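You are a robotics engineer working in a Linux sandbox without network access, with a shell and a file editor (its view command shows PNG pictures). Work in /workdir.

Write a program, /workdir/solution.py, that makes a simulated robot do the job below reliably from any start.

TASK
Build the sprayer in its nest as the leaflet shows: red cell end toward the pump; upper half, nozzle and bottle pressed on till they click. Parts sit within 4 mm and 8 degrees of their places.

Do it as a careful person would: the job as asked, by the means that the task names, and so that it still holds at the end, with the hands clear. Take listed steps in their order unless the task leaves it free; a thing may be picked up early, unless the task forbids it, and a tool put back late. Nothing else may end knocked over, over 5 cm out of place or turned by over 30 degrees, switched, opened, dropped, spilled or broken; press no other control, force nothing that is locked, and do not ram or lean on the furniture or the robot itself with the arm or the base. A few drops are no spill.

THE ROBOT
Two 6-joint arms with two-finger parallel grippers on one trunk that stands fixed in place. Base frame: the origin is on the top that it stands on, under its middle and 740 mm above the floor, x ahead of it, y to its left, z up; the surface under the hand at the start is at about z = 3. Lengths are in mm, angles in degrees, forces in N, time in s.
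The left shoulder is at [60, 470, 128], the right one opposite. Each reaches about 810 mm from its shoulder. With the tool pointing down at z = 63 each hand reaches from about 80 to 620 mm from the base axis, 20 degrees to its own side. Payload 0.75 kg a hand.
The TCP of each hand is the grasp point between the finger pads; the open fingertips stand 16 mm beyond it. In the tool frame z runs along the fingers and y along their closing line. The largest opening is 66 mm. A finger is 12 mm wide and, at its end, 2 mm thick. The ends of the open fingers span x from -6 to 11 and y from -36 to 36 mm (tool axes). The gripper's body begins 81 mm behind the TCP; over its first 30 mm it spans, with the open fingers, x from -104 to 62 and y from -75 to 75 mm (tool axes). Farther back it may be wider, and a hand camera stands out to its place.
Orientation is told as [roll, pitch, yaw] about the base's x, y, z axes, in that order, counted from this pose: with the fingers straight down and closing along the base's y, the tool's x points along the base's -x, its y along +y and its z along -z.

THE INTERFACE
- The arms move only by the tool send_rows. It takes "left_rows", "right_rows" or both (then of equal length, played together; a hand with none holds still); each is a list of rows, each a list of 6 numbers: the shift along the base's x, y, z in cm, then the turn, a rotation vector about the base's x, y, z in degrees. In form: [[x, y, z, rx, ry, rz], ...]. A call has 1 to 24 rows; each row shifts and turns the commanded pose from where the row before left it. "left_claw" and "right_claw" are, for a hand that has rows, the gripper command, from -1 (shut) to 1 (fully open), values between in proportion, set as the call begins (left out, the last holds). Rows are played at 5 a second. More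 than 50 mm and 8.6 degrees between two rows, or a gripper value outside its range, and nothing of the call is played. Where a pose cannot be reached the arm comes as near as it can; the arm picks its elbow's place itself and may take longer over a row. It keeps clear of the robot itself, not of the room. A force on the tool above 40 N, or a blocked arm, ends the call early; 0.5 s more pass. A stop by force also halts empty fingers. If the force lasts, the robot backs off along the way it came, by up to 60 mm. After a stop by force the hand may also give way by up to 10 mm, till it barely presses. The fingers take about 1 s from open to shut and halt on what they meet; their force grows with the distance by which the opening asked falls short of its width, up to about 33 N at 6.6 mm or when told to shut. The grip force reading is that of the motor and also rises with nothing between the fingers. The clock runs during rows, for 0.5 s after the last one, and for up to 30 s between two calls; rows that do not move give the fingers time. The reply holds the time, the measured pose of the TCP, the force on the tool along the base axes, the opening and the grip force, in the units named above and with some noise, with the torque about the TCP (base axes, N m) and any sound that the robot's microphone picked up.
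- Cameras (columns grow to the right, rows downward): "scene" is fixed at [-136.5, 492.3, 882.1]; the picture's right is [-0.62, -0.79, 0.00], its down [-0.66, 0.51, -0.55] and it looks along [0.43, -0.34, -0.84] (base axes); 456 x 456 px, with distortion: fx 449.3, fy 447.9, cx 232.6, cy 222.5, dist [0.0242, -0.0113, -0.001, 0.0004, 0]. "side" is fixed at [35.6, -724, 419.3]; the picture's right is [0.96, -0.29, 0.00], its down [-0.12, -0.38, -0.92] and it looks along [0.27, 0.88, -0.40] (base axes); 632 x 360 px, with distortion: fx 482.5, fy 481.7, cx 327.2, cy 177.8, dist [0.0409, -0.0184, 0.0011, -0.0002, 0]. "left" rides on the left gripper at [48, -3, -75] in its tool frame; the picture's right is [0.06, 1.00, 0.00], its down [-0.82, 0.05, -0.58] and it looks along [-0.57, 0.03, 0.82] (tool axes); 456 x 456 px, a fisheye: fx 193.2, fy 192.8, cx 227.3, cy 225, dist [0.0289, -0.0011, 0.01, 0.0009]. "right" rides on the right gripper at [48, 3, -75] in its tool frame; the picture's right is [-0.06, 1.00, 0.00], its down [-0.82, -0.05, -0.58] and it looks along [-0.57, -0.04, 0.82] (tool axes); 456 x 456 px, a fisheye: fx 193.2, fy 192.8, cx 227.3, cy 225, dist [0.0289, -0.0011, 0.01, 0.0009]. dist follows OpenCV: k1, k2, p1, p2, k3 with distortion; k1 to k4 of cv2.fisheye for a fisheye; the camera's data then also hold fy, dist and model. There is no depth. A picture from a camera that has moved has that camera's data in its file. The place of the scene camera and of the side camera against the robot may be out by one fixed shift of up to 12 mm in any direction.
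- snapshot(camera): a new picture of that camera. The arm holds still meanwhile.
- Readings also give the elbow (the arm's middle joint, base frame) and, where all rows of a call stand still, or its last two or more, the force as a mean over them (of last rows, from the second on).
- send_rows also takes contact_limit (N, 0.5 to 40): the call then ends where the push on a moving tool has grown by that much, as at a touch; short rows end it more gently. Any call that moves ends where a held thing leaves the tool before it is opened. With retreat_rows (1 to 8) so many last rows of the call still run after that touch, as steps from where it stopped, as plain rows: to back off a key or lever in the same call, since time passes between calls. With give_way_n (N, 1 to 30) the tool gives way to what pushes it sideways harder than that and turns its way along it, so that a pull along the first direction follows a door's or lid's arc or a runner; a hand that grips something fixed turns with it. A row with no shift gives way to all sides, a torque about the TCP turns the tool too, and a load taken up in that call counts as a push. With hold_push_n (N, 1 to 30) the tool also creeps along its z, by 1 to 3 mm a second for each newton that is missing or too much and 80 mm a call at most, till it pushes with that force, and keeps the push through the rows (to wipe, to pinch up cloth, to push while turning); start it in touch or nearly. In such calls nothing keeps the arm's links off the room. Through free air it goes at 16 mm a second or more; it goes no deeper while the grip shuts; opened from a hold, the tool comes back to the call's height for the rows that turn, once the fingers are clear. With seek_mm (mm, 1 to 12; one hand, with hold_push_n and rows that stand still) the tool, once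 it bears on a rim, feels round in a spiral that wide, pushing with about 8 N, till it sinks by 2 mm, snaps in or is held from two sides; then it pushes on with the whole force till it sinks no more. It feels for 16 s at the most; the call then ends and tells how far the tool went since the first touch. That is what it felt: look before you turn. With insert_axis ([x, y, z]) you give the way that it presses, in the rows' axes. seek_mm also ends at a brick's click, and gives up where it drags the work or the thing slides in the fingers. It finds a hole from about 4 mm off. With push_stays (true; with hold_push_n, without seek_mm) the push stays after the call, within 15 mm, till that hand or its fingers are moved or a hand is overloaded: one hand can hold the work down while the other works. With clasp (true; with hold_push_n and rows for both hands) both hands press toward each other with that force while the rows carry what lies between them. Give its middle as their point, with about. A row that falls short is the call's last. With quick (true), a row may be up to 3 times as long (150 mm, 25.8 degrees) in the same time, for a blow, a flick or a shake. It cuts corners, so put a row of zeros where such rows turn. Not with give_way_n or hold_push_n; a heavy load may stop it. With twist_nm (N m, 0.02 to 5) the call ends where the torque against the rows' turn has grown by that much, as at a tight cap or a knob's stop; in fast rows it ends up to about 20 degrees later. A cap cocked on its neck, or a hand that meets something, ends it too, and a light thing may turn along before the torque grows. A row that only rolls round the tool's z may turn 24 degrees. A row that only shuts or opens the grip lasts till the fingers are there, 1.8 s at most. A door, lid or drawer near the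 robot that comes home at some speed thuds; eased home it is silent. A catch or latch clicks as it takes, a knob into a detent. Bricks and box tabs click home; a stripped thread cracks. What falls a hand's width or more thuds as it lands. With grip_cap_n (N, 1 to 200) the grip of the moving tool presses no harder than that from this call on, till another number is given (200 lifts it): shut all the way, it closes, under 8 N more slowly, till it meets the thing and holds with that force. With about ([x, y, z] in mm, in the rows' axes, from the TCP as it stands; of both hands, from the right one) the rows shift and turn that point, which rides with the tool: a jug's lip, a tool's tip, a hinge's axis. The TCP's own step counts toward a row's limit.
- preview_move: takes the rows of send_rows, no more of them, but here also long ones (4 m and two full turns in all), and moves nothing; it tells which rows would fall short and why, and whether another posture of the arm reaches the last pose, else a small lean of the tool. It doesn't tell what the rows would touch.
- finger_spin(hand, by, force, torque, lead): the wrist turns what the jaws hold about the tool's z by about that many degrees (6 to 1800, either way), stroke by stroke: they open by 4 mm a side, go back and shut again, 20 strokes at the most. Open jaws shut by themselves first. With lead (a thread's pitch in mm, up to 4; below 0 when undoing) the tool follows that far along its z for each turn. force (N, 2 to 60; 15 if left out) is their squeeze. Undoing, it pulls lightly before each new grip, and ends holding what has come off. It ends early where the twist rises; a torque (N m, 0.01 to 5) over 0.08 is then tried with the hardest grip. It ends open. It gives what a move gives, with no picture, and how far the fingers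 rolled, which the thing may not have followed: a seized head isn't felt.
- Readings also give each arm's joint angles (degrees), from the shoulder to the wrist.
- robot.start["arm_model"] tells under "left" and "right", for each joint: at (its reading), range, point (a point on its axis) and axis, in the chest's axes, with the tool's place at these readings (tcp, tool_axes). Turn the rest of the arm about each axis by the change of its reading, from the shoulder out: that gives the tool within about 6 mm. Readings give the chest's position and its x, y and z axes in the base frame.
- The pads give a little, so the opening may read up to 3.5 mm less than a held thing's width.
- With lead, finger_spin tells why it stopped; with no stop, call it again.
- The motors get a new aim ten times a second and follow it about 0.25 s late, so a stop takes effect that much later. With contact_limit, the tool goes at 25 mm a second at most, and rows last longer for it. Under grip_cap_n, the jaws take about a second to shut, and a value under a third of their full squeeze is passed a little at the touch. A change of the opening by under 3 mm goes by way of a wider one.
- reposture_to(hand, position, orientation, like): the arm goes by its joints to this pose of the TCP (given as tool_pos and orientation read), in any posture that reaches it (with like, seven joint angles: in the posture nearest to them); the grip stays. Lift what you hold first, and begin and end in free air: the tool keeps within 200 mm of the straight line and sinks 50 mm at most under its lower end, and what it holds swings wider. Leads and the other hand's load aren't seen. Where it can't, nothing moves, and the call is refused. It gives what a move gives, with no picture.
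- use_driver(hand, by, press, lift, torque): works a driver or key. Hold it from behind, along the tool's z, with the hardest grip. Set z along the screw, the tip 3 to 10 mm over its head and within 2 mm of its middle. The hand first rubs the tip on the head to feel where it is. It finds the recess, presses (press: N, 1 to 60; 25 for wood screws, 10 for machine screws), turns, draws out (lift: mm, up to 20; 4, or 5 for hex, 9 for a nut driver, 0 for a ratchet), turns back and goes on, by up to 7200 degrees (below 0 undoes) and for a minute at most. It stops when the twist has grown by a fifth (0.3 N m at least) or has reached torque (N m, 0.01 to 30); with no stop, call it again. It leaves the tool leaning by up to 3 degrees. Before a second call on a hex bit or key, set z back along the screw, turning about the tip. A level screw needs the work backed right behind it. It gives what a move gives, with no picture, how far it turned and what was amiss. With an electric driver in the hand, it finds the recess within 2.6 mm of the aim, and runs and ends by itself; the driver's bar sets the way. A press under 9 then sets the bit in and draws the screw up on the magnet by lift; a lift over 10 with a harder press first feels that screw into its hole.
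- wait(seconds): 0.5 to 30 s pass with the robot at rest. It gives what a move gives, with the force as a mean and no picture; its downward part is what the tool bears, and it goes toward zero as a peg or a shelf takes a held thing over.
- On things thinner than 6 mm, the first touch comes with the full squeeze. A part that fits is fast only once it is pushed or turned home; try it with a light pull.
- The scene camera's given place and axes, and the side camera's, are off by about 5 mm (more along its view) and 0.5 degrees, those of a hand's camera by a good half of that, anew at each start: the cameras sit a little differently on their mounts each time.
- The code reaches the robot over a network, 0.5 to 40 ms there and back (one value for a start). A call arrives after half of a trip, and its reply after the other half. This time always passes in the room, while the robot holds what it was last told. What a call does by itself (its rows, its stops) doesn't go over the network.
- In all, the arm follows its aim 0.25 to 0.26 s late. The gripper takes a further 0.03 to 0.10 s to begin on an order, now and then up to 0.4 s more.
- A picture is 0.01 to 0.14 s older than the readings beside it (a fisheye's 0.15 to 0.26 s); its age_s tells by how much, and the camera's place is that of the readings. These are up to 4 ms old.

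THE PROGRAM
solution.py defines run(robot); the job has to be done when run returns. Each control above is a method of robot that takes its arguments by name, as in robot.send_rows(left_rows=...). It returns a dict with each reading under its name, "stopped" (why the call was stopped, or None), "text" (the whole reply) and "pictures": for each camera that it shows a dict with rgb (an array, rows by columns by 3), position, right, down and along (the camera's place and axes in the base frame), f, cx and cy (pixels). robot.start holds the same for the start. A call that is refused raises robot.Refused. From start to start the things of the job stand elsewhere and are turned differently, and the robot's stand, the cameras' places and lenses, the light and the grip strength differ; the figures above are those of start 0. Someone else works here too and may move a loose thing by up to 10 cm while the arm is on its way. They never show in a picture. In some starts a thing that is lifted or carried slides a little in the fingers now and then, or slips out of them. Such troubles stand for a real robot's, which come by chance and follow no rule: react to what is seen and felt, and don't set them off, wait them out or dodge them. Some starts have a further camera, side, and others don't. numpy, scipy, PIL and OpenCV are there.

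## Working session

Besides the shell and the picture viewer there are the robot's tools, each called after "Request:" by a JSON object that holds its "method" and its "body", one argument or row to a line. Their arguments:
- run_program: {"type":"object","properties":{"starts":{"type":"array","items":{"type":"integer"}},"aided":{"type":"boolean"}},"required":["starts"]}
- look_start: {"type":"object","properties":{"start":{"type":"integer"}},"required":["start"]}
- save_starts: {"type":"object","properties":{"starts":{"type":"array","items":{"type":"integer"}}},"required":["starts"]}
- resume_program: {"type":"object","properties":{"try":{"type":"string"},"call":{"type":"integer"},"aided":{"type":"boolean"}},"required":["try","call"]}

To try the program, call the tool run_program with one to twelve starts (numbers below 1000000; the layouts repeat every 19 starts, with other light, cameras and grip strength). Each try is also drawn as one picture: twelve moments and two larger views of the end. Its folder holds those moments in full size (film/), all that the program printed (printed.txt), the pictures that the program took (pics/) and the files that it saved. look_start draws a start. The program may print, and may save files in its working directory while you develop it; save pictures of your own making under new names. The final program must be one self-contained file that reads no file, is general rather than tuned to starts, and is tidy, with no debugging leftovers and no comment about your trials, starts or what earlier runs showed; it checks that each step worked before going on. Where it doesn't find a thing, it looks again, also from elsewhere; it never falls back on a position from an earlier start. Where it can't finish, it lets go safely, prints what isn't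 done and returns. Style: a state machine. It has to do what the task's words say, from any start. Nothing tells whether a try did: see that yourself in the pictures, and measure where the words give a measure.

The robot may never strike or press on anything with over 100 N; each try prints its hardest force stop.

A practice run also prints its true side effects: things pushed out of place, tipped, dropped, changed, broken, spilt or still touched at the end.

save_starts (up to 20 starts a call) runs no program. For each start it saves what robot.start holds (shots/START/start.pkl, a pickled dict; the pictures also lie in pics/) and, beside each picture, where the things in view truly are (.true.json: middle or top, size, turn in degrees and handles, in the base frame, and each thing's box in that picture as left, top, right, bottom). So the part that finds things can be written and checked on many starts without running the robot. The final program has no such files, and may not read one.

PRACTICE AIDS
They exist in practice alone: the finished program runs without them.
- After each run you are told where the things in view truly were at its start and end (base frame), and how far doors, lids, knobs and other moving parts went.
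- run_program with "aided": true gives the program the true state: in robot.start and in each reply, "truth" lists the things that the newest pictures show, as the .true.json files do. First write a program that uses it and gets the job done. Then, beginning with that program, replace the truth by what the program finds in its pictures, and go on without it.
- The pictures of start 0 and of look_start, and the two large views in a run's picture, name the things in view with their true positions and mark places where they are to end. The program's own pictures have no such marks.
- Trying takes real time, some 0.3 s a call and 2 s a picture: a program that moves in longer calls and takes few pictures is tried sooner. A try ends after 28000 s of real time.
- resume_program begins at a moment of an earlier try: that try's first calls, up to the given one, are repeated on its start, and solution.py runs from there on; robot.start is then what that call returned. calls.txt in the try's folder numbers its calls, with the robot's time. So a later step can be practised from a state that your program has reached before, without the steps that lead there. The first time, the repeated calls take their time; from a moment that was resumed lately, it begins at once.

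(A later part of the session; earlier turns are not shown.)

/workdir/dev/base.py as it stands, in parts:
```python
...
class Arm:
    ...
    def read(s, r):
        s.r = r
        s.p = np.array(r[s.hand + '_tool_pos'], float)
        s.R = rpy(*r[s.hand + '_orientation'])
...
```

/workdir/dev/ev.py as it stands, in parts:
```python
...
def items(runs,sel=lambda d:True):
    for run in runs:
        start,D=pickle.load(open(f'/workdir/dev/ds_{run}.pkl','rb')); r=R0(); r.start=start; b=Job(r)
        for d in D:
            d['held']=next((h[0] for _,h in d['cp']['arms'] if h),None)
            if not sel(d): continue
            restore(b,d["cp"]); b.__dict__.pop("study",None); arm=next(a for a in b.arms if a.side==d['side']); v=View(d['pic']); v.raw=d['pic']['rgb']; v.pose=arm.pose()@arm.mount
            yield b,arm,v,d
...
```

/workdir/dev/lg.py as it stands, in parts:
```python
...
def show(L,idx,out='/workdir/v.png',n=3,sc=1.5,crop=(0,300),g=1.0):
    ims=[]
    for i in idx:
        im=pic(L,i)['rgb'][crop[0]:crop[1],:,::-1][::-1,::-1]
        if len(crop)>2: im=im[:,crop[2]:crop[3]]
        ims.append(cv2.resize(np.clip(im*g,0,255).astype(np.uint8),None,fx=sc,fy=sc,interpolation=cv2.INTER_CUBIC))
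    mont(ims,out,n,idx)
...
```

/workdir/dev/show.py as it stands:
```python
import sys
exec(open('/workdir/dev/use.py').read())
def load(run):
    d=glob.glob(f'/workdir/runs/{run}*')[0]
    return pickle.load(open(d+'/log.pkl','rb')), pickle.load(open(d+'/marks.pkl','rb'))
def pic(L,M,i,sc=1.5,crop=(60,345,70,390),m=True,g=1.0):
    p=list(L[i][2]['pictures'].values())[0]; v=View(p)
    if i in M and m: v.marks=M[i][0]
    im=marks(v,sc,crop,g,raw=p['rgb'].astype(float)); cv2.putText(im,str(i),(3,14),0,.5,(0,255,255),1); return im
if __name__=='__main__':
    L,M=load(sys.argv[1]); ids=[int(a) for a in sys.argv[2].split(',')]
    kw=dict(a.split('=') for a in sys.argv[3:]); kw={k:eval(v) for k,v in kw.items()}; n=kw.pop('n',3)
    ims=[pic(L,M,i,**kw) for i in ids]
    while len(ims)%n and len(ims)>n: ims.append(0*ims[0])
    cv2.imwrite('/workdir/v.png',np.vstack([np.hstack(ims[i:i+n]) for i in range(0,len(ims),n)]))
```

Request:
{"method": "run_program", "body": {
  "starts": [38,39,40,41,42,43,44,45,46,47,51,54],
  "aided": true
}}

```text
start 38: the program ran to its end; ended at 711 s after 544 calls; force stops 0; side effects: none; picture: runs/046_start38/film.png
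truly, at the start (base frame, mm): lower housing half middle [160.0, 266.0, 8.0], turned -68.0 degrees; sprayer pump middle [370.0, -110.0, 12.0], turned -8.0 degrees; purple battery cell middle [309.0, 49.0, 15.0], turned -113.0 degrees; flanged bottle collar middle [230.0, -211.0, 20.0], turned -90.0 degrees; black-keyed switch panel middle [395.0, -175.0, 23.0], turned 0.0 degrees; muzzle plate middle [395.0, -251.0, 23.0], turned 0.0 degrees; upper housing half middle [445.0, 387.0, 10.0], turned -85.0 degrees; spray nozzle middle [334.0, -277.0, 15.0], turned 0.0 degrees; sprayer bottle middle [239.0, -272.0, 24.0], turned -90.0 degrees; sprayer leaflet middle [552.0, -105.0, 133.0], turned -88.0 degrees
truly, at the end (base frame, mm): lower housing half middle [284.0, 30.0, 18.0], turned -89.0 degrees; sprayer pump middle [343.0, 28.0, 28.0], turned -89.0 degrees; purple battery cell middle [244.0, 109.0, 23.0], turned -89.0 degrees; flanged bottle collar middle [317.0, -28.0, 28.0], turned -90.0 degrees; black-keyed switch panel middle [341.0, 124.0, 28.0], turned 1.0 degrees; muzzle plate middle [345.0, -68.0, 28.0], turned 1.0 degrees; upper housing half middle [284.0, 30.0, 38.0], turned -89.0 degrees; spray nozzle middle [345.0, -77.0, 28.0], turned 2.0 degrees; sprayer bottle middle [272.0, -28.0, 27.0], turned -90.0 degrees; sprayer leaflet middle [552.0, -105.0, 133.0], turned -88.0 degrees
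truly, parts that move: door lever turns from 0 (shut) to 40 (open) degrees: -0 at the start, -0 to -0 on the way, -0 at the end
Setback: the cell is not where it was
Setback: the muzzle plate does not lie in the fingers as it should
Setback: the muzzle plate does not lie in the fingers as it should
Setback: the muzzle plate does not lie in the fingers as it should
The sprayer is built.

start 39: the program ran to its end; ended at 780 s after 605 calls; force stops 0; side effects: none; picture: runs/046_start39/film.png
truly, at the start (base frame, mm): lower housing half middle [142.0, 186.0, 8.0], turned -64.0 degrees; sprayer pump middle [96.0, -175.0, 12.0], turned 114.0 degrees; purple battery cell middle [303.0, -473.0, 7.0], turned -128.0 degrees; flanged bottle collar middle [230.0, -261.0, 20.0], turned -90.0 degrees; black-keyed switch panel middle [395.0, -224.0, 23.0], turned 0.0 degrees; muzzle plate middle [395.0, -301.0, 23.0], turned 0.0 degrees; upper housing half middle [470.0, 399.0, 10.0], turned 76.0 degrees; spray nozzle middle [334.0, -327.0, 15.0], turned 0.0 degrees; sprayer bottle middle [239.0, -322.0, 24.0], turned -90.0 degrees; sprayer leaflet middle [560.0, -90.0, 133.0], turned -92.0 degrees
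truly, at the end (base frame, mm): lower housing half middle [284.0, -19.0, 18.0], turned -90.0 degrees; sprayer pump middle [344.0, -22.0, 28.0], turned -89.0 degrees; purple battery cell middle [245.0, 61.0, 23.0], turned -90.0 degrees; flanged bottle collar middle [318.0, -76.0, 28.0], turned -90.0 degrees; black-keyed switch panel middle [323.0, 109.0, 10.0], turned -50.0 degrees; muzzle plate middle [345.0, -117.0, 28.0], turned 0.0 degrees; upper housing half middle [285.0, -19.0, 38.0], turned -89.0 degrees; spray nozzle middle [345.0, -127.0, 28.0], turned 0.0 degrees; sprayer bottle middle [272.0, -77.0, 27.0], turned -89.0 degrees; sprayer leaflet middle [560.0, -90.0, 133.0], turned -92.0 degrees
truly, parts that move: door lever turns from 0 (shut) to 40 (open) degrees: -0 at the start, -0 to -0 on the way, -0 at the end
Setback: a pose is out of the right arm's reach
Setback: a pose is out of the right arm's reach
Setback: a pose is out of the right arm's reach
Setback: the switch panel does not lie in the fingers as it should
Setback: the switch panel does not lie in the fingers as it should
Setback: the switch panel does not lie in the fingers as it should
The sprayer is built.

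start 40: the program ran to its end; ended at 752 s after 560 calls; force stops 0; side effects: none; picture: runs/046_start40/film.png
truly, at the start (base frame, mm): lower housing half middle [178.0, 266.0, 8.0], turned -66.0 degrees; sprayer pump middle [124.0, -123.0, 12.0], turned 116.0 degrees; purple battery cell middle [299.0, 98.0, 15.0], turned 109.0 degrees; flanged bottle collar middle [230.0, -261.0, 20.0], turned -90.0 degrees; black-keyed switch panel middle [395.0, -225.0, 23.0], turned 0.0 degrees; muzzle plate middle [395.0, -301.0, 23.0], turned 0.0 degrees; upper housing half middle [492.0, 354.0, 10.0], turned 136.0 degrees; spray nozzle middle [334.0, -327.0, 15.0], turned 0.0 degrees; sprayer bottle middle [239.0, -322.0, 24.0], turned -90.0 degrees; sprayer leaflet middle [573.0, -178.0, 133.0], turned -93.0 degrees
truly, at the end (base frame, mm): lower housing half middle [284.0, -20.0, 18.0], turned -90.0 degrees; sprayer pump middle [344.0, -21.0, 28.0], turned -89.0 degrees; purple battery cell middle [245.0, 60.0, 23.0], turned -90.0 degrees; flanged bottle collar middle [318.0, -78.0, 28.0], turned -89.0 degrees; black-keyed switch panel middle [343.0, 74.0, 28.0], turned 0.0 degrees; muzzle plate middle [345.0, -118.0, 28.0], turned 0.0 degrees; upper housing half middle [285.0, -20.0, 38.0], turned -89.0 degrees; spray nozzle middle [345.0, -127.0, 28.0], turned 0.0 degrees; sprayer bottle middle [272.0, -78.0, 27.0], turned -89.0 degrees; sprayer leaflet middle [573.0, -178.0, 133.0], turned -93.0 degrees
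truly, parts that move: door lever turns from 0 (shut) to 40 (open) degrees: -0 at the start, -0 to -0 on the way, -0 at the end
Setback: the upper half has not clicked
The sprayer is built.

start 41: the program ran to its end; ended at 851 s after 628 calls; force stops 0; side effects: none; picture: runs/046_start41/film.png
truly, at the start (base frame, mm): lower housing half middle [207.0, 248.0, 8.0], turned -96.0 degrees; sprayer pump middle [154.0, -172.0, 18.0], turned 110.0 degrees; purple battery cell middle [276.0, -406.0, 7.0], turned -86.0 degrees; flanged bottle collar middle [130.0, -261.0, 20.0], turned -90.0 degrees; black-keyed switch panel middle [295.0, -224.0, 23.0], turned 0.0 degrees; muzzle plate middle [295.0, -301.0, 23.0], turned 0.0 degrees; upper housing half middle [448.0, 301.0, 10.0], turned 175.0 degrees; spray nozzle middle [234.0, -327.0, 15.0], turned 0.0 degrees; sprayer bottle middle [139.0, -322.0, 24.0], turned -90.0 degrees; sprayer leaflet middle [468.0, -129.0, 133.0], turned -93.0 degrees
truly, at the end (base frame, mm): lower housing half middle [184.0, -20.0, 18.0], turned -89.0 degrees; sprayer pump middle [243.0, -20.0, 28.0], turned -89.0 degrees; flanged bottle collar middle [217.0, -77.0, 28.0], turned -89.0 degrees; black-keyed switch panel middle [242.0, 75.0, 28.0], turned 1.0 degrees; muzzle plate middle [245.0, -118.0, 28.0], turned 1.0 degrees; upper housing half middle [184.0, -20.0, 38.0], turned -89.0 degrees; spray nozzle middle [245.0, -127.0, 27.0], turned -1.0 degrees; sprayer bottle middle [172.0, -78.0, 27.0], turned -89.0 degrees; sprayer leaflet middle [468.0, -129.0, 133.0], turned -93.0 degrees
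truly, parts that move: door lever turns from 0 (shut) to 40 (open) degrees: -0 at the start, -0 to -0 on the way, -0 at the end
Setback: the pump is not where it was
Setback: the muzzle plate does not lie in the fingers as it should
Setback: the muzzle plate does not lie in the fingers as it should
Setback: the muzzle plate does not lie in the fingers as it should
Setback: the switch panel does not lie in the fingers as it should
Setback: the switch panel does not lie in the fingers as it should
Setback: the switch panel does not lie in the fingers as it should
Setback: the right arm was stopped: out of reach
The sprayer is built.

start 42: the program ran to its end; ended at 631 s after 478 calls; force stops 0; side effects: none; picture: runs/046_start42/film.png
truly, at the start (base frame, mm): lower housing half middle [136.0, 232.0, 8.0], turned -82.0 degrees; sprayer pump middle [136.0, -8.0, 20.0], turned 155.0 degrees; purple battery cell middle [240.0, -54.0, 15.0], turned 10.0 degrees; flanged bottle collar middle [180.0, -261.0, 20.0], turned -90.0 degrees; black-keyed switch panel middle [345.0, -225.0, 23.0], turned 0.0 degrees; muzzle plate middle [345.0, -301.0, 23.0], turned 0.0 degrees; upper housing half middle [389.0, 254.0, 10.0], turned -8.0 degrees; spray nozzle middle [284.0, -327.0, 15.0], turned 0.0 degrees; sprayer bottle middle [189.0, -322.0, 24.0], turned -90.0 degrees; sprayer leaflet middle [513.0, -187.0, 133.0], turned -87.0 degrees
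truly, at the end (base frame, mm): lower housing half middle [233.0, -18.0, 18.0], turned -89.0 degrees; sprayer pump middle [293.0, -21.0, 28.0], turned -89.0 degrees; purple battery cell middle [194.0, 62.0, 23.0], turned -90.0 degrees; flanged bottle collar middle [267.0, -76.0, 28.0], turned -89.0 degrees; black-keyed switch panel middle [292.0, 77.0, 28.0], turned 1.0 degrees; muzzle plate middle [294.0, -116.0, 28.0], turned 1.0 degrees; upper housing half middle [234.0, -18.0, 38.0], turned -89.0 degrees; spray nozzle middle [295.0, -125.0, 27.0], turned 0.0 degrees; sprayer bottle middle [221.0, -76.0, 27.0], turned -89.0 degrees; sprayer leaflet middle [513.0, -187.0, 133.0], turned -87.0 degrees
Setback: the pump is not where it was
The sprayer is built.

start 43: the program ran to its end; ended at 1451 s after 1003 calls; force stops 0; side effects: none; picture: runs/046_start43/film.png
truly, at the start (base frame, mm): lower housing half middle [367.0, 294.0, 8.0], turned -101.0 degrees; sprayer pump middle [370.0, -22.0, 20.0], turned 140.0 degrees; purple battery cell middle [227.0, -378.0, 7.0], turned 74.0 degrees; flanged bottle collar middle [280.0, -211.0, 20.0], turned -90.0 degrees; black-keyed switch panel middle [445.0, -175.0, 23.0], turned 0.0 degrees; muzzle plate middle [445.0, -251.0, 23.0], turned 0.0 degrees; upper housing half middle [644.0, 303.0, 10.0], turned 29.0 degrees; spray nozzle middle [384.0, -277.0, 15.0], turned 0.0 degrees; sprayer bottle middle [289.0, -272.0, 24.0], turned -90.0 degrees; sprayer leaflet middle [634.0, -70.0, 133.0], turned -90.0 degrees
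truly, at the end (base frame, mm): lower housing half middle [334.0, 32.0, 18.0], turned -89.0 degrees; sprayer pump middle [394.0, 28.0, 28.0], turned -89.0 degrees; purple battery cell middle [292.0, 112.0, 23.0], turned -90.0 degrees; flanged bottle collar middle [367.0, -26.0, 28.0], turned -90.0 degrees; black-keyed switch panel middle [387.0, 157.0, 10.0], turned 8.0 degrees; muzzle plate middle [395.0, -45.0, 20.0], turned -91.0 degrees; upper housing half middle [336.0, 68.0, 42.0], turned -94.0 degrees; spray nozzle middle [310.0, -19.0, 17.0], turned 5.0 degrees; sprayer bottle middle [289.0, -272.0, 24.0], turned -90.0 degrees
truly, parts that move: door lever turns from 0 (shut) to 40 (open) degrees: -0 at the start, -0 to -0 on the way, -0 at the end
Setback: the right arm was stopped: stopped in row 7 (right hand): the held thing left the tool; the commanded pose is now the measured one
Setback: the left arm was stopped: stopped in row 3 (left hand): the held thing left the tool; the commanded pose is now the measured one
Setback: the upper half has not clicked
Setback: the nozzle does not click
Setback: the nozzle does not click
Setback: the nozzle does not click
Setback: the upper half has not clicked
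Setback: the upper half is not where it was
Setback: the switch panel has left its seat
The pump was not found.
Not done: pump, muzzle plate, switch panel, upper half, nozzle, bottle

start 44: the program ran to its end; ended at 733 s after 585 calls; force stops 0; side effects: none; picture: runs/046_start44/film.png
truly, at the start (base frame, mm): lower housing half middle [172.0, 238.0, 8.0], turned -101.0 degrees; sprayer pump middle [142.0, -83.0, 12.0], turned -90.0 degrees; purple battery cell middle [267.0, -75.0, 15.0], turned -67.0 degrees; flanged bottle collar middle [230.0, -261.0, 20.0], turned -90.0 degrees; black-keyed switch panel middle [395.0, -224.0, 23.0], turned 0.0 degrees; muzzle plate middle [395.0, -301.0, 23.0], turned 0.0 degrees; upper housing half middle [493.0, 312.0, 10.0], turned -157.0 degrees; spray nozzle middle [334.0, -327.0, 15.0], turned 0.0 degrees; sprayer bottle middle [239.0, -322.0, 24.0], turned -90.0 degrees; sprayer leaflet middle [577.0, -99.0, 133.0], turned -91.0 degrees
truly, at the end (base frame, mm): lower housing half middle [284.0, -18.0, 18.0], turned -90.0 degrees; sprayer pump middle [344.0, -19.0, 28.0], turned -90.0 degrees; purple battery cell middle [243.0, 62.0, 23.0], turned -90.0 degrees; flanged bottle collar middle [318.0, -76.0, 28.0], turned -89.0 degrees; black-keyed switch panel middle [343.0, 76.0, 28.0], turned 1.0 degrees; muzzle plate middle [345.0, -117.0, 28.0], turned 1.0 degrees; upper housing half middle [284.0, -18.0, 38.0], turned -89.0 degrees; spray nozzle middle [345.0, -127.0, 27.0], turned 1.0 degrees; sprayer bottle middle [272.0, -77.0, 27.0], turned -89.0 degrees; sprayer leaflet middle [577.0, -99.0, 133.0], turned -91.0 degrees
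Setback: the muzzle plate does not lie in the fingers as it should
Setback: the muzzle plate does not lie in the fingers as it should
Setback: the muzzle plate does not lie in the fingers as it should
Setback: the switch panel does not go down into its groove
The sprayer is built.

start 45: the program ran to its end; ended at 776 s after 577 calls; force stops 0; side effects: none; picture: runs/046_start45/film.png
truly, at the start (base frame, mm): lower housing half middle [104.0, 238.0, 8.0], turned -85.0 degrees; sprayer pump middle [311.0, 57.0, 12.0], turned 91.0 degrees; purple battery cell middle [255.0, 95.0, 15.0], turned 41.0 degrees; flanged bottle collar middle [130.0, -261.0, 20.0], turned -90.0 degrees; black-keyed switch panel middle [295.0, -224.0, 23.0], turned 0.0 degrees; muzzle plate middle [295.0, -301.0, 23.0], turned 0.0 degrees; upper housing half middle [420.0, 294.0, 10.0], turned -71.0 degrees; spray nozzle middle [234.0, -327.0, 15.0], turned 0.0 degrees; sprayer bottle middle [139.0, -322.0, 24.0], turned -90.0 degrees; sprayer leaflet middle [455.0, -165.0, 133.0], turned -90.0 degrees
truly, at the end (base frame, mm): lower housing half middle [184.0, -19.0, 18.0], turned -90.0 degrees; sprayer pump middle [244.0, -20.0, 28.0], turned -89.0 degrees; purple battery cell middle [144.0, 60.0, 23.0], turned -90.0 degrees; flanged bottle collar middle [218.0, -77.0, 28.0], turned -90.0 degrees; black-keyed switch panel middle [243.0, 75.0, 28.0], turned 0.0 degrees; muzzle plate middle [244.0, -118.0, 28.0], turned 1.0 degrees; upper housing half middle [184.0, -19.0, 38.0], turned -90.0 degrees; spray nozzle middle [245.0, -127.0, 27.0], turned 1.0 degrees; sprayer bottle middle [172.0, -77.0, 27.0], turned -90.0 degrees; sprayer leaflet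 middle [455.0, -165.0, 133.0], turned -90.0 degrees
Setback: the muzzle plate does not lie in the fingers as it should
Setback: the muzzle plate does not lie in the fingers as it should
Setback: the muzzle plate does not lie in the fingers as it should
Setback: the upper half has not clicked
The sprayer is built.

start 46: the program ran to its end; ended at 708 s after 541 calls; force stops 0; side effects: none; picture: runs/046_start46/film.png
truly, at the start (base frame, mm): lower housing half middle [203.0, 250.0, 8.0], turned -105.0 degrees; sprayer pump middle [243.0, -83.0, 20.0], turned -33.0 degrees; purple battery cell middle [214.0, 17.0, 15.0], turned 146.0 degrees; flanged bottle collar middle [230.0, -261.0, 20.0], turned -90.0 degrees; black-keyed switch panel middle [395.0, -225.0, 23.0], turned 0.0 degrees; muzzle plate middle [395.0, -301.0, 23.0], turned 0.0 degrees; upper housing half middle [497.0, 308.0, 10.0], turned 134.0 degrees; spray nozzle middle [334.0, -327.0, 15.0], turned 0.0 degrees; sprayer bottle middle [239.0, -322.0, 24.0], turned -90.0 degrees; sprayer leaflet middle [569.0, -91.0, 133.0], turned -87.0 degrees
truly, at the end (base frame, mm): lower housing half middle [284.0, -19.0, 18.0], turned -89.0 degrees; sprayer pump middle [343.0, -21.0, 28.0], turned -90.0 degrees; purple battery cell middle [244.0, 60.0, 23.0], turned -89.0 degrees; flanged bottle collar middle [317.0, -77.0, 28.0], turned -89.0 degrees; black-keyed switch panel middle [342.0, 74.0, 28.0], turned 1.0 degrees; muzzle plate middle [345.0, -118.0, 28.0], turned 1.0 degrees; upper housing half middle [284.0, -19.0, 38.0], turned -89.0 degrees; spray nozzle middle [345.0, -127.0, 28.0], turned 0.0 degrees; sprayer bottle middle [272.0, -77.0, 27.0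], turned -89.0 degrees; sprayer leaflet middle [569.0, -91.0, 133.0], turned -87.0 degrees
Setback: the switch panel does not lie in the fingers as it should
Setback: the switch panel does not lie in the fingers as it should
Setback: the switch panel does not lie in the fingers as it should
The sprayer is built.

start 47: the program ran to its end; ended at 982 s after 644 calls; force stops 0; side effects: none; picture: runs/046_start47/film.png
truly, at the start (base frame, mm): lower housing half middle [21.0, 251.0, 8.0], turned -69.0 degrees; sprayer pump middle [149.0, -106.0, 15.0], turned 28.0 degrees; purple battery cell middle [120.0, 7.0, 15.0], turned 76.0 degrees; flanged bottle collar middle [80.0, -211.0, 20.0], turned -90.0 degrees; black-keyed switch panel middle [245.0, -174.0, 23.0], turned 0.0 degrees; muzzle plate middle [245.0, -251.0, 23.0], turned 0.0 degrees; upper housing half middle [351.0, 405.0, 10.0], turned -139.0 degrees; spray nozzle middle [184.0, -277.0, 15.0], turned 0.0 degrees; sprayer bottle middle [89.0, -272.0, 24.0], turned -90.0 degrees; sprayer leaflet middle [424.0, -98.0, 133.0], turned -90.0 degrees
truly, at the end (base frame, mm): lower housing half middle [134.0, 30.0, 18.0], turned -89.0 degrees; sprayer pump middle [193.0, 29.0, 28.0], turned -89.0 degrees; purple battery cell middle [93.0, 110.0, 23.0], turned -93.0 degrees; flanged bottle collar middle [167.0, -28.0, 28.0], turned -90.0 degrees; black-keyed switch panel middle [192.0, 124.0, 28.0], turned 1.0 degrees; muzzle plate middle [195.0, -69.0, 28.0], turned 1.0 degrees; upper housing half middle [134.0, 30.0, 38.0], turned -89.0 degrees; spray nozzle middle [195.0, -78.0, 27.0], turned 0.0 degrees; sprayer bottle middle [121.0, -28.0, 27.0], turned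 -90.0 degrees; sprayer leaflet middle [424.0, -98.0, 133.0], turned -90.0 degrees
truly, parts that move: door lever turns from 0 (shut) to 40 (open) degrees: -0 at the start, -0 to -0 on the way, -0 at the end
Setback: the lower half does not lie in the fingers as it should
Setback: the lower half does not lie in the fingers as it should
Setback: the lower half does not lie in the fingers as it should
Setback: the muzzle plate does not lie in the fingers as it should
Setback: the muzzle plate does not lie in the fingers as it should
Setback: the muzzle plate does not lie in the fingers as it should
Setback: the upper half does not go down on the lower one
The sprayer is built.

start 51: the program ran to its end; ended at 698 s after 546 calls; force stops 0; side effects: none; picture: runs/046_start51/film.png
truly, at the start (base frame, mm): lower housing half middle [175.0, 196.0, 8.0], turned -53.0 degrees; sprayer pump middle [119.0, -49.0, 20.0], turned -68.0 degrees; purple battery cell middle [172.0, 33.0, 15.0], turned 86.0 degrees; flanged bottle collar middle [130.0, -261.0, 20.0], turned -90.0 degrees; black-keyed switch panel middle [295.0, -224.0, 23.0], turned 0.0 degrees; muzzle plate middle [295.0, -301.0, 23.0], turned 0.0 degrees; upper housing half middle [437.0, 384.0, 10.0], turned 104.0 degrees; spray nozzle middle [234.0, -327.0, 15.0], turned 0.0 degrees; sprayer bottle middle [139.0, -322.0, 24.0], turned -90.0 degrees; sprayer leaflet middle [454.0, -139.0, 133.0], turned -85.0 degrees
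truly, at the end (base frame, mm): lower housing half middle [184.0, -19.0, 18.0], turned -89.0 degrees; sprayer pump middle [243.0, -21.0, 28.0], turned -89.0 degrees; purple battery cell middle [143.0, 60.0, 23.0], turned -90.0 degrees; flanged bottle collar middle [217.0, -77.0, 28.0], turned -90.0 degrees; black-keyed switch panel middle [242.0, 75.0, 28.0], turned 1.0 degrees; muzzle plate middle [245.0, -118.0, 28.0], turned 1.0 degrees; upper housing half middle [184.0, -19.0, 38.0], turned -89.0 degrees; spray nozzle middle [245.0, -126.0, 27.0], turned 1.0 degrees; sprayer bottle middle [171.0, -77.0, 27.0], turned -90.0 degrees; sprayer leaflet middle [454.0, -139.0, 133.0], turned -85.0 degrees
truly, parts that move: door lever turns from 0 (shut) to 40 (open) degrees: -0 at the start, -0 to -0 on the way, -0 at the end
Setback: the muzzle plate does not lie in the fingers as it should
Setback: the muzzle plate does not lie in the fingers as it should
Setback: the muzzle plate does not lie in the fingers as it should
The sprayer is built.

start 54: the program ran to its end; ended at 615 s after 453 calls; force stops 0; side effects: none; picture: runs/046_start54/film.png
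truly, at the start (base frame, mm): lower housing half middle [222.0, 252.0, 8.0], turned -76.0 degrees; sprayer pump middle [270.0, -192.0, 18.0], turned 89.0 degrees; purple battery cell middle [345.0, -112.0, 11.0], turned -134.0 degrees; flanged bottle collar middle [180.0, -211.0, 20.0], turned -90.0 degrees; black-keyed switch panel middle [345.0, -174.0, 23.0], turned 0.0 degrees; muzzle plate middle [345.0, -251.0, 23.0], turned 0.0 degrees; upper housing half middle [479.0, 363.0, 10.0], turned 97.0 degrees; spray nozzle middle [284.0, -277.0, 15.0], turned 0.0 degrees; sprayer bottle middle [189.0, -272.0, 24.0], turned -90.0 degrees; sprayer leaflet middle [521.0, -75.0, 133.0], turned -89.0 degrees
truly, at the end (base frame, mm): lower housing half middle [234.0, 30.0, 18.0], turned -89.0 degrees; sprayer pump middle [294.0, 28.0, 28.0], turned -89.0 degrees; purple battery cell middle [192.0, 109.0, 23.0], turned -89.0 degrees; flanged bottle collar middle [268.0, -28.0, 28.0], turned -90.0 degrees; black-keyed switch panel middle [293.0, 125.0, 28.0], turned 1.0 degrees; muzzle plate middle [295.0, -68.0, 28.0], turned 1.0 degrees; upper housing half middle [234.0, 30.0, 38.0], turned -89.0 degrees; spray nozzle middle [295.0, -78.0, 27.0], turned -2.0 degrees; sprayer bottle middle [222.0, -28.0, 27.0], turned -90.0 degrees; sprayer leaflet middle [521.0, -75.0, 133.0], turned -89.0 degrees
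Setback: the muzzle plate does not lie in the fingers as it should
The sprayer is built.
```

```bash
cd /workdir; for s in 38 41 46 51; do echo == $s; grep -v "guess\|STATE rec\|settle" runs/046_start$s/dbg.txt | grep -B5 -A2 "plate does not lie\|panel does not lie" | cut -c1-130 | head -16; done
```

```text
== 38
   gripped muzzle plate 4.6 [-0.5  0.3 -0.4 -0.3 -0.2  0.2]
   look 239 r nest 0.93/0.32 lower half 0.86/0.18 muzzle plate 0.91/0.59
STATE slot muzzle plate call 239
   widened lower half 0 (0.5833333333333334, 0.42857142857142855)
   look 241 r nest 0.95/0.31 lower half 0.78/0.49 muzzle plate 0.23/0.59
SETBACK the muzzle plate does not lie in the fingers as it should
STATE slot muzzle plate call 243
   look 245 r nest 0.91/0.31 lower half 0.81/0.39 muzzle plate 0.29/0.59
SETBACK the muzzle plate does not lie in the fingers as it should
STATE slot muzzle plate call 247
   look 249 r nest 0.91/0.31 lower half 0.83/0.44 muzzle plate 0.26/0.59
SETBACK the muzzle plate does not lie in the fingers as it should
STATE park muzzle plate call 251
   look 253 r nest 0.80/0.21 lower half 0.75/0.60 muzzle plate 0.26/0.59
== 41
   look 212 r nest 0.86/0.20 lower half 0.88/0.15 muzzle plate 0.98/0.97
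   gripped muzzle plate 4.5 [-0.1 -0.2  0.3  0.1 -0.3  0. ]
   look 220 r nest 0.86/0.20 lower half 0.64/0.17 muzzle plate 0.83/0.62
STATE slot muzzle plate call 220
   look 222 r nest 0.95/0.33 lower half 0.93/0.47 muzzle plate 0.39/0.63
SETBACK the muzzle plate does not lie in the fingers as it should
STATE slot muzzle plate call 224
   look 226 r nest 0.82/0.33 lower half 0.95/0.49 muzzle plate 0.36/0.63
SETBACK the muzzle plate does not lie in the fingers as it should
STATE slot muzzle plate call 228
   widened muzzle plate 26 (0.4444444444444444, 0.631578947368421)
--
   felt [-5.5 -5.5]
   offset muzzle plate [ 1.   2.8  5.1  0.6 -0.1  0.2] T [242, -114, 31] 1 91 [9, 52]
   look 253 r nest 0.91/0.17 lower half 0.83/0.48 muzzle plate 0.45/0.60
   touch 8.4 F -0.1 6.45 lag 1.1
== 46
   offset switch panel [-1.   5.9  4.2  3.8 -3.9 -1.5] T [340, 79, 32] -2 93 [15, 49]
   widened switch panel 0 (0.1111111111111111, 0.7659574468085106)
   look 278 r nest 0.89/0.10 lower half 0.74/0.32 switch panel 0.61/0.84
   touch 0.2 F -1.6 8.3 lag 1.5
   look 293 r nest 0.74/0.10 lower half 0.82/0.33 switch panel 0.12/0.91
SETBACK the switch panel does not lie in the fingers as it should
STATE slot switch panel call 297
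   look 299 r nest 0.74/0.12 lower half 0.74/0.40 switch panel 0.03/0.76
SETBACK the switch panel does not lie in the fingers as it should
STATE slot switch panel call 301
   look 303 r nest 0.78/0.12 lower half 0.81/0.41 switch panel 0.00/0.63
SETBACK the switch panel does not lie in the fingers as it should
STATE park switch panel call 305
   widened switch panel 0 (0.03225806451612903, 0.6739130434782609)
== 51
   look 241 r nest 0.86/0.17 lower half 0.71/0.17 muzzle plate 0.91/0.58
STATE slot muzzle plate call 241
   widened muzzle plate 34 (0.3333333333333333, 0.559322033898305)
   look 243 r nest 0.94/0.33 lower half 0.89/0.41 muzzle plate 0.65/0.68
   look 246 r nest 0.69/0.21 lower half 0.81/0.55 muzzle plate 0.35/0.67
SETBACK the muzzle plate does not lie in the fingers as it should
STATE slot muzzle plate call 250
   look 252 r nest 0.74/0.22 lower half 0.80/0.62 muzzle plate 0.37/0.69
SETBACK the muzzle plate does not lie in the fingers as it should
STATE slot muzzle plate call 254
   widened muzzle plate -26 (0.38235294117647056, 0.6666666666666666)
   look 256 r nest 0.71/0.23 lower half 0.75/0.66 muzzle plate 0.61/0.54
   look 259 r nest 0.88/0.16 lower half 0.87/0.41 muzzle plate 0.71/0.59
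   touch 0.2 F 3.7 11.93 lag 1.3
   look 267 r nest 0.87/0.15 lower half 0.90/0.35 muzzle plate 0.21/0.59
SETBACK the muzzle plate does not lie in the fingers as it should
```

```bash
cd /workdir; cat > dev/multi.py <<'E'
import sys
__name__='x'; exec(open('/workdir/dev/show.py').read())
kw=dict(a.split('=') for a in sys.argv[2:]); kw={k:eval(v) for k,v in kw.items()}; n=kw.pop('n',3); ims=[]
for spec in sys.argv[1].split(';'):
    run,ids=spec.split(':'); L,M=load(run)
    ims+=[pic(L,M,int(i),**kw) for i in ids.split(',')]
while len(ims)%n and len(ims)>n: ims.append(0*ims[0])
cv2.imwrite('/workdir/v.png',np.vstack([np.hstack(ims[i:i+n]) for i in range(0,len(ims),n)]))
E
python dev/multi.py "046_start38:239,241;046_start41:220,222;046_start51:241,243" sc=2.4 n=3 "crop=(140,300,160,300)"
```

```text
(no output)
```

View /workdir/v.png

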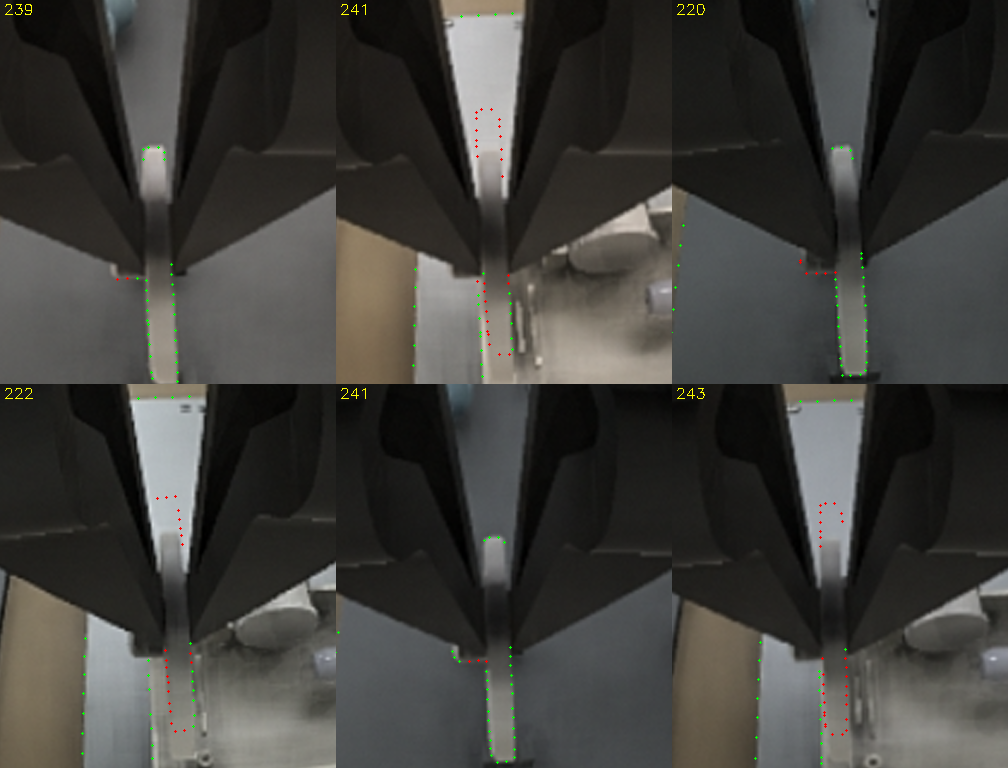

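```bash
cd /workdir; ls; wc -l src/*; cat src/a_*.py src/b_*.py
```

```text
__pycache__
dev
mk.sh
mont.py
old
pics
runs
shots
solution.py
src
src_044
start0
v.png
v2.png
x1.py
  128 src/a_geom.py
   82 src/b_shapes.py
  257 src/c_vision.py
  239 src/d_arm.py
  110 src/e_parts.py
  404 src/f_cell.py
  503 src/g_job.py
 1723 total
import math

import cv2
import numpy as np
from scipy.spatial import ConvexHull
from scipy.spatial.transform import Rotation

RAD = math.pi / 180
DOWN = np.diag([-1.0, 1.0, -1.0, 1.0])


# ---------------------------------------------------------------- geometry (mm, degrees)

def frame(place=(0, 0, 0), turn=(0, 0, 0)):
    """A pose from a place and a rotation vector."""
    pose = np.eye(4)
    pose[:3, :3] = cv2.Rodrigues(np.asarray(turn, float) * RAD)[0]
    pose[:3, 3] = place
    return pose


def spin(x=0.0, y=0.0, z=0.0):
    return frame(turn=(x, y, z))


def inv(pose):
    back = np.eye(4)
    back[:3, :3] = pose[:3, :3].T
    back[:3, 3] = -pose[:3, :3].T @ pose[:3, 3]
    return back


def carry(pose, points):
    return np.asarray(points, float) @ pose[:3, :3].T + pose[:3, 3]


def gap(to, start):
    """Shift and rotation vector, in the base axes, that lead from one pose to another."""
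    turn = Rotation.from_matrix(to[:3, :3] @ start[:3, :3].T).as_rotvec() / RAD
    return np.r_[to[:3, 3] - start[:3, 3], turn]


def moved(pose, step):
    """The pose shifted and, given six numbers, also turned about itself, in the base axes."""
    new = pose.copy()
    new[:3, 3] += step[:3]
    if len(step) > 3:
        new[:3, :3] = frame(turn=step[3:])[:3, :3] @ pose[:3, :3]
    return new


def raised(pose, height):
    return moved(pose, (0, 0, height))


def norm(vectors):
    return np.linalg.norm(vectors, axis=-1)


def unit(vectors):
    return vectors / np.maximum(norm(vectors), 1e-9)[..., None]


def heading(pose):
    return math.atan2(pose[1, 0], pose[0, 0]) / RAD


def box(x0, x1, y0, y1, z0, z1):
    return np.array([[x, y, z] for x in (x0, x1) for y in (y0, y1) for z in (z0, z1)], float)


def lathe(axis, *rings, centre=(0, 0, 0)):
    """A round body about the x (0) or y (1) axis, from (station, radius) pairs."""
    angle = np.arange(24) * 15 * RAD
    points = np.vstack([np.c_[np.full(24, at), r * np.cos(angle), r * np.sin(angle)] for at, r in rings])
    return (points[:, [1, 0, 2]] if axis else points) + centre


class Shape:
    """A body made of convex solids, each with the tint that sets it off from its background."""

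    def __init__(self, *solids):
        self.solids, self.tints = solids, np.array([tint for tint, _ in solids])
        self.points = np.vstack([points for _, points in solids])
        planes, edges, first, count = [], [], [0], 0
        for number, (_, points) in enumerate(solids):
            hull = ConvexHull(points)
            _, kept, face = np.unique(hull.equations.round(5), axis=0, return_index=True, return_inverse=True)
            face = face.ravel() + first[-1]
            for i, (corners, beside) in enumerate(zip(hull.simplices + count, hull.neighbors)):
                edges += [(corners[k - 1], corners[k - 2], face[i], face[j], number)
                          for k, j in enumerate(beside) if face[i] < face[j]]
            planes.append(hull.equations[kept])
            first.append(first[-1] + len(kept))
            count += len(points)
        self.planes, self.edges, self.first = np.vstack(planes), np.array(edges), first[:-1]

    def outline(self, eye, spacing):
        """Points spread over the solids' outlines as seen from the eye, their outward directions and solids."""
        facing = self.planes[:, :3] @ eye + self.planes[:, 3] > 0
        edges = self.edges[(facing[self.edges[:, 2]] != facing[self.edges[:, 3]]) & (self.tints[self.edges[:, 4]] != '')]
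        a, b = self.points[edges[:, 0]], self.points[edges[:, 1]]
        length = norm(unit(b - eye) - unit(a - eye))
        reach = np.r_[0, np.cumsum(length)]
        along = np.arange(spacing / 2, reach[-1], spacing)
        i = np.searchsorted(reach, along) - 1
        share = (along - reach[i]) / length[i]
        points = a[i] + (b[i] - a[i]) * share[:, None]
        out = unit(np.cross(b[i] - a[i], points - eye))
        bulge = self.planes[edges[i, 2], :3] + self.planes[edges[i, 3], :3]
        return points, out * np.sign((out * bulge).sum(1))[:, None], edges[i, 4]

    def pierced(self, eye, points, margin=0.0):
        """Where the ray to each point enters each solid, as a share of its length; inf where it misses."""
        rate = (points - eye) @ self.planes[:, :3].T
        at = (margin - self.planes[:, 3] - self.planes[:, :3] @ eye) / np.where(np.abs(rate) < 1e-9, 1e-9, rate)
        enter = np.maximum.reduceat(np.where(rate <= -1e-9, at, 0), self.first, axis=1)
        leave = np.minimum.reduceat(np.where(rate > -1e-9, at, np.inf), self.first, axis=1)
        return np.where(enter < leave, enter, np.inf)

    def from_above(self, pose, count=90):
        """The outline of the body in this pose as it shows from straight above: points, outward directions, tints."""
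        eye = carry(inv(pose), pose[:3, 3] + [0, 0, 3000])
        points, out, solids = self.outline(eye, np.ptp(self.points, axis=0).max() / 3000 / 40)
        tints, depth = self.tints[solids], self.pierced(eye, points + out)
        shows = np.flatnonzero(~(((tints[:, None] == self.tints) & np.isfinite(depth)) | (depth < 1)).any(1))
        shows = shows[np.linspace(0, len(shows) - 1, min(count, len(shows))).astype(int)]
        return carry(pose, points[shows]), out[shows] @ pose[:3, :3].T, tints[shows]


# ---------------------------------------------------------------- shapes of the things, in their own frames

def finger_shape(opening):
    """Both fingers in the tool frame: a wedge at the end of each, and an envelope of the rest."""
    tip = [[-1.7, 0.1, 15.4], [7.7, 0.1, 15.4], [-1.7, 2.6, 15.4], [7.7, 2.6, 15.4],
           [-20, 5.2, -35], [15, 5.2, -35], [-20, 24.3, -35], [17.8, 24.3, -35]]
    root = [[-9, 7.5, 0], [10.6, 7.5, 0], [-21, 4, -33], [-32, 4, -70], [25, 4, -70], [-32, 42, -70], [25, 42, -70],
            [18, 28, -33]]
    return Shape(*[(tint, (np.array(points) + [0, opening / 2, 0]) * [1, side, 1]) for side in (-1, 1)
                   for tint, points in (('dark', tip), ('', root), ('', box(-30, 19, 22, 90, -80, -35)))])


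def slab(length, width, height, centre=(0, 0, 0)):
    """A grey plate; the skirt leaves out its lower edges, which lie in shade."""
    x, y = length / 2, width / 2
    return [('grey', box(-x, x, -y, y, 0, height) + centre), ('', box(-x - 2, x + 2, -y - 2, y + 2, 0, 1) + centre)]


def post(x, y, angle):
    """One of the nest's chamfered posts, by the middle of its inner face and the way that it stands off."""
    profile = [(0, 8), (7.1, 8), (7.1, 25.8), (3, 25.8), (0, 22.8)]
    return 'dark', carry(frame((x, y, 0), (0, 0, angle)), [[out, side, z] for out, z in profile for side in (-5.6, 5.6)])


def oval(angles, width, height, power):
    """Points (x, z) on a rounded oval."""
    wave = np.c_[np.cos(angles * RAD), np.sin(angles * RAD)]
    return np.sign(wave) * np.abs(wave) ** (2 / power) * [width, height]


def trough(outer, inner, y0, y1):
    """A thin wall between two (x, z) curves, drawn out along y, as convex strips."""
    return [np.array([[x, y, z] for x, z in np.r_[outer[i:i + 2], inner[i:i + 2]] for y in (y0, y1)])
            for i in range(len(outer) - 1)]


def housing(side, depth, power, profile, *extras):
    """A housing half, below (-1) or above (1) the parting plane: barrel along y, handle toward -x."""
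    angles = np.linspace(0, 180, 11)
    solids = trough(oval(angles, 31, depth, power), oval(angles, 28.5, depth - 2.5, power), -99.8, 99.8)
    angles = np.linspace(0, 180, 7)
    solids += [carry(frame((0, -58.2, 0), (0, 0, 90)), strip)
               for strip in trough(oval(angles, 14, 14, 2), oval(angles, 13, 13, 2), 26, 34.5)]
    outer = np.array([(-30, 88.8), (-85.5, 92.4), (-143.6, 96.4), (-149.4, 95), (-149.8, 31.4), (-145, 20.2),
                      (-136.4, 11.6), (-123.4, 8.1), (-75, 5.1), (-30, 2.2)])
    inner = np.array([(-30, 53), (-61.4, 56.4), (-121, 59.2), (-131.5, 55.5), (-135.2, 39.5), (-131.1, 30.4),
                      (-124, 24), (-110.8, 22), (-75, 20.4), (-30, 18.6)])
    across = unit(outer - inner)
    for i in range(len(outer) - 1):
        solids.append(np.array([[*point, z] for inset, z in profile for k in (i, i + 1)
                                for point in (outer[k] - inset * across[k], inner[k] + inset * across[k])]))
    solids.append(np.array([[x, y, z] for inset, z in profile for x in (-30, inset - 43) for y in (10, 70)]))
    for y, fillet in ((54, -6), (19.2, 7.4)):
        solids.append(np.array([[*point, z] for point in ((-43, y), (-43 - abs(fillet), y), (-43, y + fillet))
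                                for _, z in profile[:2]]))
    return Shape(*[('shell', solid * [1, 1, side]) for solid in solids + list(extras)])


def end_plate(half_thickness):
    rim = oval(np.arange(28) * 360 / 28, 28.1, 16.8, 2.46)
    return 'white', np.array([[x, y, z] for x, z in rim for y in (-half_thickness, half_thickness)])


NEST_AND_TRAY = Shape(*slab(220.4, 240.2, 8), *slab(269.1, 179.3, 6, (20, -245.6, 0)),
                      ('dark', box(-85.6, 8, 64.4, 88, 8, 13.4)), ('dark', box(-66.4, 7.7, 9.3, 15.9, 8, 13.4)),
                      post(90.6, 89.3, 0), post(90.4, -82.1, 0), post(25.8, -86.2, 180),
                      post(-5.9, 2.3, -90), post(-79.9, 98.2, 90), post(-93.2, 59.9, 180))
LOWER = housing(-1, 17.9, 2.5, [(-0.2, 0), (0.1, 1), (5, 13.5)], box(29, 32.6, -11.7, 79.6, 0, 3.4))
UPPER = housing(1, 18.9, 2.74, [(0.2, 0), (0.4, 10.7), (1.5, 12.6)])
CLOSED = Shape(*LOWER.solids, *[(tint, points + [0, 0, 0.8]) for tint, points in UPPER.solids])
CELL = Shape(('cell', lathe(0, (-24.3, 7), (24.3, 7))))
PUMP = Shape(('any', lathe(0, (-30, 11.4), (-29, 12.2), (1, 12.2))), ('white', lathe(0, (1, 12.5), (28.5, 12.5), (29.5, 11.5))),
             ('dark', lathe(0, (20, 12.6), (22, 12.6))))
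COLLAR = Shape(('white', lathe(0, (-11.3, 12.2), (11.3, 12.2))), ('white', lathe(0, (-11.3, 13.2), (-8.3, 13.2))),
               ('white', lathe(0, (8.3, 13.2), (11.3, 13.2))))
MUZZLE = Shape(end_plate(2.4), ('white', lathe(1, (-2.4, 3.9), (-9.7, 3.9), (-10.7, 2.9))))
PANEL = Shape(end_plate(3.0))
NOZZLE = Shape(('blue', lathe(1, (10, 8.45), (-6.7, 8.45), (-9.8, 5.6), (-10.1, 1.5))))
BOTTLE = Shape(('pale', lathe(0, (-54.5, 16), (-51, 18), (18.8, 18), (30.4, 9.4))),
               ('pale', lathe(0, (30.4, 9.4), (52.3, 9.4), (53.8, 8.2))))
```

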